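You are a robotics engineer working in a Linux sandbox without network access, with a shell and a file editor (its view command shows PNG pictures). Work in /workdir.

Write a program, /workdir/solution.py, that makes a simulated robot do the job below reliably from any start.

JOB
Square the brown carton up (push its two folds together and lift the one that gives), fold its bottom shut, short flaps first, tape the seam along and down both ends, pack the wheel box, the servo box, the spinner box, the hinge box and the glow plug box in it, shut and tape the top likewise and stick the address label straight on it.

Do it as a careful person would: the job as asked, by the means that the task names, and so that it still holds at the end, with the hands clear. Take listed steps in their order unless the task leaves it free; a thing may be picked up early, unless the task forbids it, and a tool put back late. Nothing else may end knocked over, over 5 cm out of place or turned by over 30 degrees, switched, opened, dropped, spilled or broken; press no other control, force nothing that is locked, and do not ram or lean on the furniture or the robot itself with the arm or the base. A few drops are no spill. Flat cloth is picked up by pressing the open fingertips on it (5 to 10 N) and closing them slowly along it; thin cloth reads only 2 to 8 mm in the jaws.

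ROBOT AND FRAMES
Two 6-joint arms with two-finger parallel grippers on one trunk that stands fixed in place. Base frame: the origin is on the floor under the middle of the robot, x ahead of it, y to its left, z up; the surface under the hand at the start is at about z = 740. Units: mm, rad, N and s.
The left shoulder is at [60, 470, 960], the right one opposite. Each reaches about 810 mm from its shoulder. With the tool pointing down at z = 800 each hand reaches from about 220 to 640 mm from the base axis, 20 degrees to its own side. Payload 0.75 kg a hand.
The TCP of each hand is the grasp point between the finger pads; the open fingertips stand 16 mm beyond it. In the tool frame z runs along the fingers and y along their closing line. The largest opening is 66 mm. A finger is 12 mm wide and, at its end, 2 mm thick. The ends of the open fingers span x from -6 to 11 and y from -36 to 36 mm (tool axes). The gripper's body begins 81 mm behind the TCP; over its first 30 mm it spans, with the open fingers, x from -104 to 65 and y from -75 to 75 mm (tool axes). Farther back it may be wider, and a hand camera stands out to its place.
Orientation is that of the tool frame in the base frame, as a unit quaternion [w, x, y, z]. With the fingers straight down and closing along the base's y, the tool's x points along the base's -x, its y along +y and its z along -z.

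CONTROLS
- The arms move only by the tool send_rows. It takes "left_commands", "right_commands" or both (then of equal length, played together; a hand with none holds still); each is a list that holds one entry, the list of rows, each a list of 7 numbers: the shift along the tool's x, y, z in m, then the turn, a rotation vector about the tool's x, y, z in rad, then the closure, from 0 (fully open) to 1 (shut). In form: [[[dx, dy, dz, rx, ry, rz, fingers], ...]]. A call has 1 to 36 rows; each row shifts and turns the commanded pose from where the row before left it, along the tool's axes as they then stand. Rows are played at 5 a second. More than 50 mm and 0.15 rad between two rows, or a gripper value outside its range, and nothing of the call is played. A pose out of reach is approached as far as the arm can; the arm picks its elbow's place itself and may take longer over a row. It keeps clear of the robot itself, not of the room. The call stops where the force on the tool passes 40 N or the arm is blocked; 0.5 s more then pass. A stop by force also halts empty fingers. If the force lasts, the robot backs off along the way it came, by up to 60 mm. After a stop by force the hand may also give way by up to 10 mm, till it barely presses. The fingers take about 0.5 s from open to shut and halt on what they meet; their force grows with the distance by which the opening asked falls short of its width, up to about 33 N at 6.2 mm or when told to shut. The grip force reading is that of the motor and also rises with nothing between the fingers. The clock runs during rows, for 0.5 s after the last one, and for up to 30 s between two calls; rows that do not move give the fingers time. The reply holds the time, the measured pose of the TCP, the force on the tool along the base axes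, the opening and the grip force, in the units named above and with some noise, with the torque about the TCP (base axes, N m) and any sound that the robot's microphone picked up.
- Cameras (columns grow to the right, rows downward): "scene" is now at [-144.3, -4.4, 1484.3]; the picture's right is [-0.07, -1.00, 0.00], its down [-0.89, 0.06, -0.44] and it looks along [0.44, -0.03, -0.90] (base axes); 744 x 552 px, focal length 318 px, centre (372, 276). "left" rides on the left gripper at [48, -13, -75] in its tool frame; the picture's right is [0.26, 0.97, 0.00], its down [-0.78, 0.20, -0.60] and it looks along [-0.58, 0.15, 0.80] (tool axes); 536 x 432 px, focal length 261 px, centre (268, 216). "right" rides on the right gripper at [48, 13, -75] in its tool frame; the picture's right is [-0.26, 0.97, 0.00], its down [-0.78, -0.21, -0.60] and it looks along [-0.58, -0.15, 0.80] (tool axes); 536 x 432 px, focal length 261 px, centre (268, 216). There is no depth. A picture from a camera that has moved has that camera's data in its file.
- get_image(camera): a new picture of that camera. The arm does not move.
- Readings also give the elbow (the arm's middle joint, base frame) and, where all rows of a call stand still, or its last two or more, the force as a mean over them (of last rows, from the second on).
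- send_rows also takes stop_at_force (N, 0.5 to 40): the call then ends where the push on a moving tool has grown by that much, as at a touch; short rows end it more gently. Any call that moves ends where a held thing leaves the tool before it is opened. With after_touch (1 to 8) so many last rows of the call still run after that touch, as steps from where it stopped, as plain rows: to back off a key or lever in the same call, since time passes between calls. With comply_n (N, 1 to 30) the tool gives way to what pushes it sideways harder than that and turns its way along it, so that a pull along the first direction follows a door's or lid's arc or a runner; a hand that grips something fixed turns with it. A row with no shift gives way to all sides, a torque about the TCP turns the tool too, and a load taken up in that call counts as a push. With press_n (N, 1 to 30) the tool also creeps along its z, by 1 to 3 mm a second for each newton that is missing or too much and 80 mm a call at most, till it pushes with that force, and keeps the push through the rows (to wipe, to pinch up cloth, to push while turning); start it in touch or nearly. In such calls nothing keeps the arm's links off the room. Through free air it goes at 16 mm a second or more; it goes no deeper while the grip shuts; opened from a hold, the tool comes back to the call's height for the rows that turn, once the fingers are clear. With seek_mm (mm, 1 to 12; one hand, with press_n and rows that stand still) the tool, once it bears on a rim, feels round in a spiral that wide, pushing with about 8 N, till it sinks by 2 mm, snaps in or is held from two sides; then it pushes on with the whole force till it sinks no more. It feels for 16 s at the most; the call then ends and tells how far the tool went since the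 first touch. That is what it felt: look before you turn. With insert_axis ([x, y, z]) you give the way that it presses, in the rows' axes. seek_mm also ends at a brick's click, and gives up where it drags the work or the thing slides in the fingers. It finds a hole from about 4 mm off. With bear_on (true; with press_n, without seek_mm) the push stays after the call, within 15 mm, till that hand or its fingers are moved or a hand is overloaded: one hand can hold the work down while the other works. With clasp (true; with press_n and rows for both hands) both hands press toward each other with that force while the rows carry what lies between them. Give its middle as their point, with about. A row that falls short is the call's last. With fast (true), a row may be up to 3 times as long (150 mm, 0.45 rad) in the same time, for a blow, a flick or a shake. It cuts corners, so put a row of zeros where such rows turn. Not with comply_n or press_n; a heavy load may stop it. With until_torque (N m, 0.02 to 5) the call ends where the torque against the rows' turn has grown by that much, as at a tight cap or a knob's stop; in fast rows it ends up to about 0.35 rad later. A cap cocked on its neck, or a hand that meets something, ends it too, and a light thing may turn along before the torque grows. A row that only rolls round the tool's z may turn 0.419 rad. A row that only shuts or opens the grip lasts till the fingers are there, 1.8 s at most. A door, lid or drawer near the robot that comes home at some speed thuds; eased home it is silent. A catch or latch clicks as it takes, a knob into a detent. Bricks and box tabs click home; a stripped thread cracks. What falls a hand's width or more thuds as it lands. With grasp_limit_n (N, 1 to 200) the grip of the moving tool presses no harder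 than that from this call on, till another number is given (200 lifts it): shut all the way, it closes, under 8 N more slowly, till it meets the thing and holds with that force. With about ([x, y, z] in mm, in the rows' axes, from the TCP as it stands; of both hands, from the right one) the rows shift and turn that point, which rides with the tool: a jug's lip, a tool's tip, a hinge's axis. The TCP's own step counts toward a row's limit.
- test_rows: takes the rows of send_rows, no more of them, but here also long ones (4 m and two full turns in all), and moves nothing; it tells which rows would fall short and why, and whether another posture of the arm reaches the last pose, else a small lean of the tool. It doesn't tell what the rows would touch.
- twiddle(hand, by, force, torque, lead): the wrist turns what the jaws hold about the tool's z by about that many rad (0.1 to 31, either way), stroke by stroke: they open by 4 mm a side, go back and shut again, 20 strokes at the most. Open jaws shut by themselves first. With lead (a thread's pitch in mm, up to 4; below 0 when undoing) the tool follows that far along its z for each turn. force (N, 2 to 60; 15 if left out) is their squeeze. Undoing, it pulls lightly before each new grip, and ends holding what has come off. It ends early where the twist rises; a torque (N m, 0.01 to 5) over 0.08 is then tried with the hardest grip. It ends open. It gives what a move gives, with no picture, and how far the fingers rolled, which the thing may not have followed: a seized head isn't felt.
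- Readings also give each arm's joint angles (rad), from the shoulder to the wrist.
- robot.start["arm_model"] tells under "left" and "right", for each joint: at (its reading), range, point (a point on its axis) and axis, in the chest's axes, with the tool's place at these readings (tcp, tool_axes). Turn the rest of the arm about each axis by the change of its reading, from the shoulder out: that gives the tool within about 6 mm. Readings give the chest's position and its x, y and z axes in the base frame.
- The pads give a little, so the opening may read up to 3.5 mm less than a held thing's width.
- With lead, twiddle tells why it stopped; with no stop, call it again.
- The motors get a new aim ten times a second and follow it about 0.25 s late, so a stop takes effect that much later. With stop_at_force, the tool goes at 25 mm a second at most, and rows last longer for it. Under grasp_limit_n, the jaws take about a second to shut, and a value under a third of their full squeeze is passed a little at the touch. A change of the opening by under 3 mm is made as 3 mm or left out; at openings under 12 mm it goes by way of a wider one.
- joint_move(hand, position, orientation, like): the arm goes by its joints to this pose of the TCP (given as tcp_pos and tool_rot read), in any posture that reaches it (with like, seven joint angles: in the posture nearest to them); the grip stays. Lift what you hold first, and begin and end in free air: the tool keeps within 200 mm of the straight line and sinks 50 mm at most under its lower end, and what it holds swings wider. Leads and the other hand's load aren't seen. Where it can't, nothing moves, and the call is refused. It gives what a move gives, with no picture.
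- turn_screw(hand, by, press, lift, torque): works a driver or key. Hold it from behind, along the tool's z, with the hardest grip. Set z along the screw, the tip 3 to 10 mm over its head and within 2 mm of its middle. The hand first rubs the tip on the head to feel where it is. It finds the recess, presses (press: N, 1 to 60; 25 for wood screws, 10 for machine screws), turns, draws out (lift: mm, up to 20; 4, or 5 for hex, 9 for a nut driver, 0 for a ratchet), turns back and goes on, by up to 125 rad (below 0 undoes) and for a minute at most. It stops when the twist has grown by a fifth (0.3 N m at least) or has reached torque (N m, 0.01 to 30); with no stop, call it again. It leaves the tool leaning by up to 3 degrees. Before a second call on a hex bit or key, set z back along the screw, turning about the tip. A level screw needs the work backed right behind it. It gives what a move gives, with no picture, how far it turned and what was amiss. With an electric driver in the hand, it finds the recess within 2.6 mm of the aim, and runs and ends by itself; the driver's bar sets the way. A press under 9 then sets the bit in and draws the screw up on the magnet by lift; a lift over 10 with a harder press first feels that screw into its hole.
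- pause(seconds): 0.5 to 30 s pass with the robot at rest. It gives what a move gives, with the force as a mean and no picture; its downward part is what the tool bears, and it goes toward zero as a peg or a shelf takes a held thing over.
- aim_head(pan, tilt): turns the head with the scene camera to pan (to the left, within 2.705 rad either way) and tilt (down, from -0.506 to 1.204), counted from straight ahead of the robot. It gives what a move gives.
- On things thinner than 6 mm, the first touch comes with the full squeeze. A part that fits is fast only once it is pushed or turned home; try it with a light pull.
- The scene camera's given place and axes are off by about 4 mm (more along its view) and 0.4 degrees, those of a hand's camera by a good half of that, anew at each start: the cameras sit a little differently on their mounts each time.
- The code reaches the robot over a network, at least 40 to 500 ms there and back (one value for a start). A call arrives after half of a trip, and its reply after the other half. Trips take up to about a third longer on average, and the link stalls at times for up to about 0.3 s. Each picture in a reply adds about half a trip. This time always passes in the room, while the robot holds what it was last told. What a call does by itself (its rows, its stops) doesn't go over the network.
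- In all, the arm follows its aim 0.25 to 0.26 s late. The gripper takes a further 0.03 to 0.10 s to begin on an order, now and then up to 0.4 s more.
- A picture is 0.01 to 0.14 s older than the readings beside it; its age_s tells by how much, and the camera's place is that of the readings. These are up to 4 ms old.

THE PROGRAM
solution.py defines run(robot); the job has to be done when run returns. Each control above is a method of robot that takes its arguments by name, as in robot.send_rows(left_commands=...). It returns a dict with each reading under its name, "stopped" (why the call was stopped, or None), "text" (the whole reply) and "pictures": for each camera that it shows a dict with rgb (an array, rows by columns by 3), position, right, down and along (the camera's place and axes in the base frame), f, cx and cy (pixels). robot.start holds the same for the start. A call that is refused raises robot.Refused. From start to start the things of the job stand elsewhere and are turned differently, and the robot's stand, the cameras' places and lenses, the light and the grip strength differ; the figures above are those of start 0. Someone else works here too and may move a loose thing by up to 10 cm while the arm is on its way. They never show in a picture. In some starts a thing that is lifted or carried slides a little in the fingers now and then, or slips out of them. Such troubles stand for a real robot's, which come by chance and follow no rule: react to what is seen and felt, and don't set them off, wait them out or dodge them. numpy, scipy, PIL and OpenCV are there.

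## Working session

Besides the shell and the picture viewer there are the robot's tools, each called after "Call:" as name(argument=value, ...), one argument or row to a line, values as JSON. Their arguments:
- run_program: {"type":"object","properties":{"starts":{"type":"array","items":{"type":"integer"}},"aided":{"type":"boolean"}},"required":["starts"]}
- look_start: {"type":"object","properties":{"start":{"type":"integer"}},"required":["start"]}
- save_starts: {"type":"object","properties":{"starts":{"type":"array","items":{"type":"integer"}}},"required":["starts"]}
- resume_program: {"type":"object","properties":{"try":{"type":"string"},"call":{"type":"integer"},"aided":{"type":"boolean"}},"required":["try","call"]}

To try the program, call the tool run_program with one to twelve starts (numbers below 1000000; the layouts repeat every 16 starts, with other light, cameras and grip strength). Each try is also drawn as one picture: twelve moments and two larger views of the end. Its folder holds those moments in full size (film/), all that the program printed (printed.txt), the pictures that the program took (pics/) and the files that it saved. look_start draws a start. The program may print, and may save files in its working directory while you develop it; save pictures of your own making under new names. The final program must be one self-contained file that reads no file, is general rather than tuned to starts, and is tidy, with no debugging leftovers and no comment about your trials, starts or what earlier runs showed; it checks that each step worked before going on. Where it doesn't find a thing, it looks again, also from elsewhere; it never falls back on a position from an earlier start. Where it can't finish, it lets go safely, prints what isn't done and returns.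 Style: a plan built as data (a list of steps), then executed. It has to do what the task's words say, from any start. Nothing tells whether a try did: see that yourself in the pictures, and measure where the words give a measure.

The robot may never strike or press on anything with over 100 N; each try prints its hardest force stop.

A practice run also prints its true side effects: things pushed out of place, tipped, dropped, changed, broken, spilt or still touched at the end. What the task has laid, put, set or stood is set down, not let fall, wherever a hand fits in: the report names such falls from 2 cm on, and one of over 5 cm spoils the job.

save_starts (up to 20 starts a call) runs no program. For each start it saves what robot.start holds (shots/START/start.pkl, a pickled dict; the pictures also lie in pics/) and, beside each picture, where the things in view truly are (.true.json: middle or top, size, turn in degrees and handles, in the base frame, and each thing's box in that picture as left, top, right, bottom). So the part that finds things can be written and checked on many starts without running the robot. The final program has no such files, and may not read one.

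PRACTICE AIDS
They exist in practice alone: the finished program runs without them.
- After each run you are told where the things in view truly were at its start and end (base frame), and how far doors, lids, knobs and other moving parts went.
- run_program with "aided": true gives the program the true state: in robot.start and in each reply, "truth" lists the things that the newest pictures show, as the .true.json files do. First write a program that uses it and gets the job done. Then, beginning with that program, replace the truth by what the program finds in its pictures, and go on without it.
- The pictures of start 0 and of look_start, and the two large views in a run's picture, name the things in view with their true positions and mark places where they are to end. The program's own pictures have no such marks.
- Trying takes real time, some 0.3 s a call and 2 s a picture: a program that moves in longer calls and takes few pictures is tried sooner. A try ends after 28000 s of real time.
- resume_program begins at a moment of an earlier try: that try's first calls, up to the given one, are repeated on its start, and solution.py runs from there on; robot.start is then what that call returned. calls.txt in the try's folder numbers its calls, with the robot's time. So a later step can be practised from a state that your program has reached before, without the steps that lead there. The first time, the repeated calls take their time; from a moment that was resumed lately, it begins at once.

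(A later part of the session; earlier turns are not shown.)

```bash
cd /workdir && ls && cat dev/x12.py && wc -l src/*.py
```

```text
dev
pics
runs
shots
solution.py
src
start0
tools
v
def true_roller(cell):
    cell.robot.get_image(camera='scene'); T=cell.robot.truth; g=T.get('blue tape gun'); F=inverse(cell.carton.frame)
    if not g or not g.get('handles'): return 'no truth'
    h,c=apply(F,g['handles'][0]),apply(F,g['centre']); d=unit(c-h); z=unit(Y-d*(d@Y)); y=np.cross(z,d); a=np.arctan2(18.5,95.5)
    gx,gy=np.cos(a)*d-np.sin(a)*y,np.sin(a)*d+np.cos(a)*y
    roller=c+(237-95.5)*gx+(-32-18.5)*gy
    w=T.get('brown carton inside') or {}; k=T.get('brown carton') or {}
    return f"true {roller.round()} lean {deg(np.arctan2(-gx[0],-gx[2])):.0f} cart {apply(F,k['centre']).round() if k else ''}"
def slow(cell,keys,speed=35,lift=0):
    right=cell.right
    for key in keys:
        cell.move({right: [shifted(gun, lift * Z) @ right.grasp for gun in strip(cell.carton, [key])]}, speed)
        g=inverse(cell.carton.frame)@right.at@inverse(right.grasp); read=apply(g,ROLLER)
        log('  key',key,'read',read.round(),'lean %.0f'%deg(np.arctan2(-g[0,0],-g[2,0])),'F',(cell.carton.frame[:3,:3].T@right.force).round(),'w',right.width,true_roller(cell))
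def experiment(cell,number):
    global gun_grasp, work_with_the_gun
    VERB[0]=0; left,right=cell.arms; data=[]
    def roll(keys, speed=35, lift=0):
        cell.move({right: [shifted(gun, lift * Z) @ right.grasp for gun in strip(cell.carton, keys)]}, speed)
        L=cell.robot.last; data.append((right.joints.copy(),right.commanded.copy(),right.aim.copy(),right.read_pose.copy(),L['right_ft_force'],L['right_ft_torque'],keys[-1]))
        g=right.at@inverse(right.grasp); gg=inverse(cell.carton.frame)@g
        return f"read {apply(gg,ROLLER).round()} lean {deg(np.arctan2(-gg[0,0],-gg[2,0])):.1f} T {(100*g[:3,:3].T@L['right_ft_torque']).round()} w {right.width} g {L['right_grasp_force']}"
    for tilt,x,depth in VARIANTS:
        gun_grasp=lambda t:tool_at(vec(x,0,-depth), tool_axes((np.sin(rad(t)), 0, -np.cos(rad(t))), y=-Y), 17 * Z)
        work_with_the_gun=work_with_the_gun._replace(options=choices(tilt=(tilt,), roll=(0, 5, 9), swivel=(10, 30)))
        log('VARIANT',tilt,x,depth); take_gun(cell); holds_gun(cell)
        holding = cell.approach(hold_on_both_flaps)
        cell.move(legs(holding, 1), speed=50)
        roll(UP_THE_END[:1], 120); cell.settle(right)
        roll([(-145,0,0)],70); log('  free',roll([(-145,44,0)]),true_roller(cell))
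        for s in (-112,-105,-98,-91):
            roll([(-140,0,0)],100); log('  at',s,roll([(s,0,0),(s,44,0)]),true_roller(cell)); roll([(-140,44,0)],100)
        cell.move({right: gun_ready(cell.carton) @ right.grasp}); cell.move(legs(holding,0,1)); cell.park(left)
        holds_gun(cell); cell.put_back(right); cell.park(right)
        pickle.dump(data,open('data.pkl','wb'))
VARIANTS=[(30,50,19),(42,60,19),(30,60,23),(37,60,23)]
   638 src/10_core.py
   378 src/20_sight.py
   138 src/30_finders.py
   196 src/40_cell.py
   325 src/50_carton.py
   198 src/60_tape.py
   211 src/70_boxes.py
   116 src/80_label.py
    72 src/90_plan.py
  2272 total
```

```bash
cd /workdir && cat src/60_tape.py
```

```text
# ---------------------------------------------------------------- taping

GUN_BALLS = np.array([(-45, 0, 0, 20), (-15, 0, 0, 20), (15, 0, 0, 20), (50, 0, 0, 24), (131, 27, 0, 58),
                      (180, 0, 0, 36), (210, -18, 0, 32), (235, -30, 0, 28)], float)

# The roller's way in the carton's frame: along the seam, height, and the gun's forward lean in degrees.
# It lies inside the carton by as much as the soft arm needs to press the tape on.
UP_THE_END = [(-160, 20, 0), (-138, -11, 0), (-122, -11, 0), (-104, -11, 0), (-104, -11, 0), (-104, 20, 0), (-104, 36, 0)]
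ONTO_THE_TOP = [(-104, 62, 0), (-104, 76, 0), (-104, 76, 0), (-100, 51, 0), (-90, 51, 5), (-75, 51, 10), (-50, 51, 15)]
ALONG_THE_SEAM = [(0, 51, 20), (50, 51, 25), (90, 52, 30), (108, 54, 35), (130, 64, 45), (146, 76, 62), (142, 70, 68)]
DOWN_THE_END = [(134, 47, 68), (102, 47, 68), (102, 47, 68), (100, 24, 68), (100, 4, 68), (100, -14, 68)]
CUTTING = [(112, -14, 55), (122, -14, 40), (135, -14, 32), (165, -14, 32), (190, 24, 20)]
RETURNING = [(170, 135, 20), (-160, 135, 0)]
SKETCH = UP_THE_END[1::4] + ONTO_THE_TOP[1::5] + ALONG_THE_SEAM[3::3] + DOWN_THE_END[1::4] + CUTTING[2:] + RETURNING

# Where the tape has to show.
SEAM_SPOTS = grid(range(-95, 96, 19), [0], LONG_HINGE + CARD)
END_SPOTS = np.array([(LENGTH / 2 + CARD, 0, LONG_HINGE - depth) for depth in (9, 18, 27)])


def gun_at(frame, along, height, lean):
    return frame @ tool_at(vec(along, 0, height), np.column_stack([-Z, -X, Y]) @ rot_z(rad(lean)), ROLLER)


def gun_ready(carton):
    """Where the gun hangs nose down beside the carton."""
    return gun_at(carton.base, -160, 215, 0)


def strip(carton, keys):
    """The gun's poses along part of a strip. The top's strip ends where the bottom's begins. Low down the gun leans
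    less, to keep the hand above the robot's stand."""
    keys = [(along, max(height, 7) if carton.stance == 'upright' else height, lean) for along, height, lean in keys]
    return [gun_at(carton.frame, along, height,
                   min(lean, np.interp(carton.frame[2, 3] + height - BENCH, (38, 95), (57, 68))))
            for along, height, lean in keys]


def raising(cell, roll, swivel):
    """The gun's poses as it is tipped up on its nose, so that it does not twist in the fingers, and then lifted.
    A little roll and swivel at the outset lead the wrist past its limits."""
    end, yaw, nose = gun_ready(cell.carton), yaw_of(cell.gun[:3, 0]), apply(cell.gun, NOSE)
    poses = [tool_at(nose - 54 * share * heading(yaw),
                     rot_z(yaw + share * rad(swivel)) @ rot_y(share * PI / 4) @ rot_x(rad(roll) * (1 - share ** 2)), NOSE)
             for share in np.linspace(0, 1, 4)]
    yaw += rad(swivel)
    first, last, turn = apply(poses[-1], HELD_AT), apply(end, HELD_AT), (yaw_of(end[:3, 2]) - yaw) % (2 * PI)
    for share, dip, rise in ((0, 53, 0.3), (0.15, 58, 0.6), (0.3, 65, 0.9), (0.45, 70, 1), (0.6, 75, 1), (0.8, 85, 1),
                             (1, 90, 1)):
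        place = first + (last - first) * (share ** 1.5, share ** 1.5, rise)
        poses.append(tool_at(place, rot_z(yaw + share * turn) @ rot_y(rad(dip)), HELD_AT))
    return poses


def gun_grasp(tilt):
    return tool_at(HELD_AT - 19 * Z, tool_axes((np.sin(rad(tilt)), 0, -np.cos(rad(tilt))), y=-Y), 17 * Z)


@motion('right', 50, ('gun handle', 'gun head', 'carton'), tilt=(30, 37, 23), roll=(0, 5, 9), swivel=(10, 30))
def work_with_the_gun(cell, _, tilt, roll, swivel):
    """From where the hand looks at the gun, where it grasps it, how it lifts it, and a sketch of the taping."""
    run = [gun @ gun_grasp(tilt) for gun in raising(cell, roll, swivel) + strip(cell.carton, SKETCH)]
    return [shifted(run[0], cell.gun[:3, :3] @ by) for by in ((-50, -15, 125), (-5, -roll, 60))] + run


def take_gun(cell):
    arm = cell.right

    def gun_stays():
        before = cell.gun
        cell.gun = find_gun(cell.look(arm), (before @ pose(ROLL_MIDDLE), (120, 120)))
        if cell.gun is None:
            cell.gun = before
            cell.see_gun()
        distance, angle = gap(before, cell.gun)
        return distance < 20 and angle < 0.15

    if arm.held:
        cell.put_back(arm)
    cell.see_gun()
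    way = cell.approach(work_with_the_gun, gun_stays)[arm]
    cell.move({arm: way.run[1]})
    cell.settle(arm)
    cell.move({arm: way.run[2]}, speed=90, dwell=1)
    cell.pinch('handle', {arm: 22}, 5)
    home = cell.supposing(gun=cell.gun_place).weigh(
        work_with_the_gun._replace(options=choices(tilt=[way.option['tilt']], roll=(0, 5, 9), swivel=(10, 30))))[1]
    arm.hold('tape gun', gun_grasp(way.option['tilt']), GUN_BALLS, (home[arm] if home else way).run[12:0:-1])
    cell.move({arm: way.run[3:13]}, speed=[100] * 3 + [150] * 7)
    cell.make_sure_of(arm)


def holds_gun(cell):
    """Whether the head sees the gun in the hand, sitting so that it can be worked; notes how it sits there."""
    arm = cell.right
    if not arm.held:
        return False
    view = cell.look()
    view.balls, view.doubtful = [part[:-len(GUN_BALLS)] for part in view.balls], np.zeros_like(view.doubtful)
    gun = find_held_gun(view, arm.at @ inverse(arm.grasp))
    log('   gun', gun is not None and (apply(arm.grasp @ inverse(arm.at) @ gun, ROLLER) - ROLLER, deg(turn_of(arm.grasp @ inverse(arm.at) @ gun))))
    if gun is None:
        return False
    grasp = inverse(gun) @ arm.at
    way_back = [p @ inverse(arm.grasp) @ grasp for p in arm.way_back]
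    arm.grasp, arm.way_back = grasp, way_back if arm.ways(way_back) else arm.way_back
    return bool(arm.ways([gun @ grasp for gun in strip(cell.carton, SKETCH)]))


@motion('left', FULL_OPENING, tilt=(50, 42, 34), facing=(1, -1))
def hold_on_both_flaps(cell, _, tilt, facing):
    axes = tool_axes(-Z - np.tan(rad(tilt)) * X, y=facing * Y)
    return [cell.carton.frame @ tool_at(vec(55, 0, z), axes, TIP - 8.5 * facing * X) for z in (112, 87, 26)]


@motion('left', 0, lean=(0.6, 0.9, 1.2))
def hold_beside_the_seam(cell, _, lean):
    axes = tool_axes((-lean, 1, -1), x=Y)
    return [cell.carton.frame @ tool_at(vec(30, -56, z), axes, TIP - 8.5 * X) for z in (100, 34)]


def tape_seam(cell):
    """The left hand holds the flaps shut while the gun runs up one end, along the seam and down the other end."""
    left, right = cell.arms

    def roll(keys, speed=35, lift=0):
        cell.move({right: [shifted(gun, lift * Z) @ right.grasp for gun in strip(cell.carton, keys)]}, speed)

    if cell.attempt and not holds_gun(cell):
        take_gun(cell)
        if not holds_gun(cell):
            raise Trouble('the tape gun does not sit well in the hand')
    holding = cell.approach(hold_on_both_flaps)
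    cell.move(legs(holding, 1), speed=50)
    cell.carton = with_flaps(cell.carton, LONG, 90)
    cell.move({right: gun_ready(cell.carton) @ right.grasp})
    roll(UP_THE_END[:1], 120)
    cell.settle(right)
    roll(UP_THE_END[1:] + ONTO_THE_TOP, [70] + [35] * 12)
    cell.move({left: shifted(left.goal, vec(0, 20, 60))})
    holding = cell.choose(hold_beside_the_seam)
    cell.swing(holding, {left: 0})
    cell.move(legs(holding, 1), speed=50)
    roll(ALONG_THE_SEAM, 45)
    sag = apply(right.goal @ inverse(right.grasp), ROLLER)[2] - apply(right.at @ inverse(right.grasp), ROLLER)[2]
    roll(DOWN_THE_END + CUTTING, [35] * 9 + [60] * 2, sag)
    cell.move(legs(holding, 0, 1))
    cell.park(left)
    roll(RETURNING, 150)
    cell.move({right: gun_ready(cell.carton) @ right.grasp})
    cell.make_sure_of(right)


def shows_tape(view, carton, spots):
    """Whether tape shows, by its redder colour, at those of some spots on the carton that are in view."""
    on, beside = (np.mean([view.at(apply(carton.frame, spots + y * Y), view.redness) for y in offsets], 0)
                  for offsets in ((-12, -7, 7, 12), (-54, -44, 44, 54)))
    seen = view.sees(apply(carton.frame, spots))
    log('   tape', (on / beside * 100 * seen).astype(int))
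    return seen.any() and (on > 1.2 * beside)[seen].all()


def is_taped(cell):
    """Whether the head sees tape all along the seam and down the end that faces it."""
    return shows_tape(carton=cell.see_carton(), view=cell.look(), spots=np.vstack([SEAM_SPOTS, END_SPOTS]))


def hidden_end_is_taped(cell):
    arm, frame = cell.right, cell.carton.frame
    spots = END_SPOTS * (-1, 1, 1)
    target, eyes = apply(frame, spots[1]), apply(frame, [(-250, 70, 130), (-230, 100, 160), (-215, 130, 200)])
    if not cell.visit({arm: [cell.camera_at(arm, eye, target, yaw_of(target - eye) + roll)
                             for eye in eyes for roll in (0, 0.6, -0.6)]}, {arm: FULL_OPENING}):
        raise Trouble("no way is found to look at the carton's hidden end")
    return shows_tape(cell.look(arm), cell.carton, spots)


def mend_tape(cell):
    """Tapes once more, if a first look has found the hidden end bare."""
    if cell.attempt:
        tape_seam(cell)
        return_gun(cell)


def return_gun(cell):
    if not cell.right.held and not gun_is_back(cell):
        take_gun(cell)
    if cell.right.held:
        cell.put_back(cell.right)
    cell.park(cell.right)


def gun_is_back(cell):
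    if cell.right.held:
        return False
    cell.see_gun()
    distance, angle = gap(cell.gun_place, cell.gun)
    return distance < 35 and angle < rad(20)
```

Call:
resume_program(
  try="074_start47",
  call=72,
  aided=true,
)

```text
start 47: the program ran to its end; ended at 555 s after 186 calls; force stops 0; side effects: none; picture: runs/079_start47/film.png
truly, at the start (base frame, mm): brown carton middle [470.0, 90.0, 742.0], turned -90.0 degrees; wheel box middle [593.0, 424.0, 753.0], turned 84.0 degrees; brown carton inside top [425.0, 90.0, 818.0], turned -90.0 degrees; servo box middle [423.0, 299.0, 755.0], turned -132.0 degrees; spinner box middle [333.0, 334.0, 760.0], turned -58.0 degrees; hinge box middle [342.0, 470.0, 750.0], turned 83.0 degrees; glow plug box middle [435.0, 464.0, 751.0], turned 82.0 degrees; address label middle [605.0, -275.0, 815.0], turned -90.0 degrees; brown carton back bottom flap middle [381.0, -60.0, 751.0], turned to 0.0 degrees (shut 90.0, open 0.0); brown carton back wall middle [470.0, -60.0, 751.0], turned to 178.0 degrees (shut 90.0, open 0.0); brown carton front bottom flap middle [381.0, 90.0, 742.0], turned to 0.0 degrees (shut 90.0, open 0.0); brown carton left bottom flap middle [385.0, 125.0, 748.0], turned to 0.0 degrees (shut 90.0, open 0.0); brown carton back top flap middle [559.0, -60.0, 751.0], turned to 0.0 degrees (shut 90.0, open 0.0); brown carton left wall middle [470.0, 125.0, 748.0], turned to 2.0 degrees (shut 90.0, open 0.0); brown carton front top flap middle [559.0, 90.0, 742.0], turned to 0.0 degrees (shut 90.0, open 0.0); brown carton left top flap middle [555.0, 125.0, 748.0], turned to 0.0 degrees (shut 90.0, open 0.0)
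truly, at the end (base frame, mm): brown carton middle [312.0, -149.0, 866.0], turned -41.0 degrees; wheel box middle [593.0, 424.0, 753.0], turned 84.0 degrees; servo box middle [423.0, 299.0, 755.0], turned -132.0 degrees; spinner box middle [333.0, 334.0, 760.0], turned -58.0 degrees; hinge box middle [342.0, 470.0, 750.0], turned 83.0 degrees; glow plug box middle [435.0, 464.0, 751.0], turned 82.0 degrees; address label middle [605.0, -275.0, 815.0], turned -90.0 degrees; brown carton front bottom flap middle [332.0, -126.0, 940.0], turned to 53.2 degrees (shut 90.0, open 0.0); brown carton right bottom flap middle [421.0, -141.0, 911.0], turned to 94.1 degrees (shut 90.0, open 0.0); brown carton right wall middle [449.0, -167.0, 866.0], turned to 87.4 degrees (shut 90.0, open 0.0); blue tape gun middle [507.0, -424.0, 769.0], turned 5.0 degrees; brown carton back bottom flap middle [398.0, -61.0, 940.0], turned to 53.3 degrees (shut 90.0, open 0.0); brown carton front top flap middle [313.0, -148.0, 778.0], turned to 1.5 degrees (shut 90.0, open 0.0); brown carton left bottom flap middle [309.0, -46.0, 911.0], turned to 93.2 degrees (shut 90.0, open 0.0); brown carton right top flap middle [449.0, -168.0, 782.0], turned to -0.0 degrees (shut 90.0, open 0.0); brown carton back wall middle [418.0, -38.0, 866.0], turned to 92.6 degrees (shut 90.0, open 0.0)
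truly, parts that move: brown carton back bottom flap turns from 90 (shut) to 0 (open) degrees: 0 at the start, -3.7 to 90.4 on the way, 53.3 at the end; brown carton back wall turns from 90 (shut) to 0 (open) degrees: 178 at the start, 45 to 178 on the way, 92.6 at the end; brown carton front bottom flap turns from 90 (shut) to 0 (open) degrees: 0 at the start, -0.4 to 90.3 on the way, 53.2 at the end; brown carton left bottom flap turns from 90 (shut) to 0 (open) degrees: 0 at the start, 0 to 155.8 on the way, 93.2 at the end; brown carton back top flap turns from 90 (shut) to 0 (open) degrees: 0 at the start, 0 to 7.3 on the way, 1.4 at the end; brown carton left wall turns from 90 (shut) to 0 (open) degrees: 2 at the start, 2 to 135 on the way, 87.4 at the end; brown carton front top flap turns from 90 (shut) to 0 (open) degrees: 0 at the start, -1.3 to 1.8 on the way, 1.5 at the end; brown carton left top flap turns from 90 (shut) to 0 (open) degrees: 0 at the start, 0 to 0 on the way, 0 at the end
```

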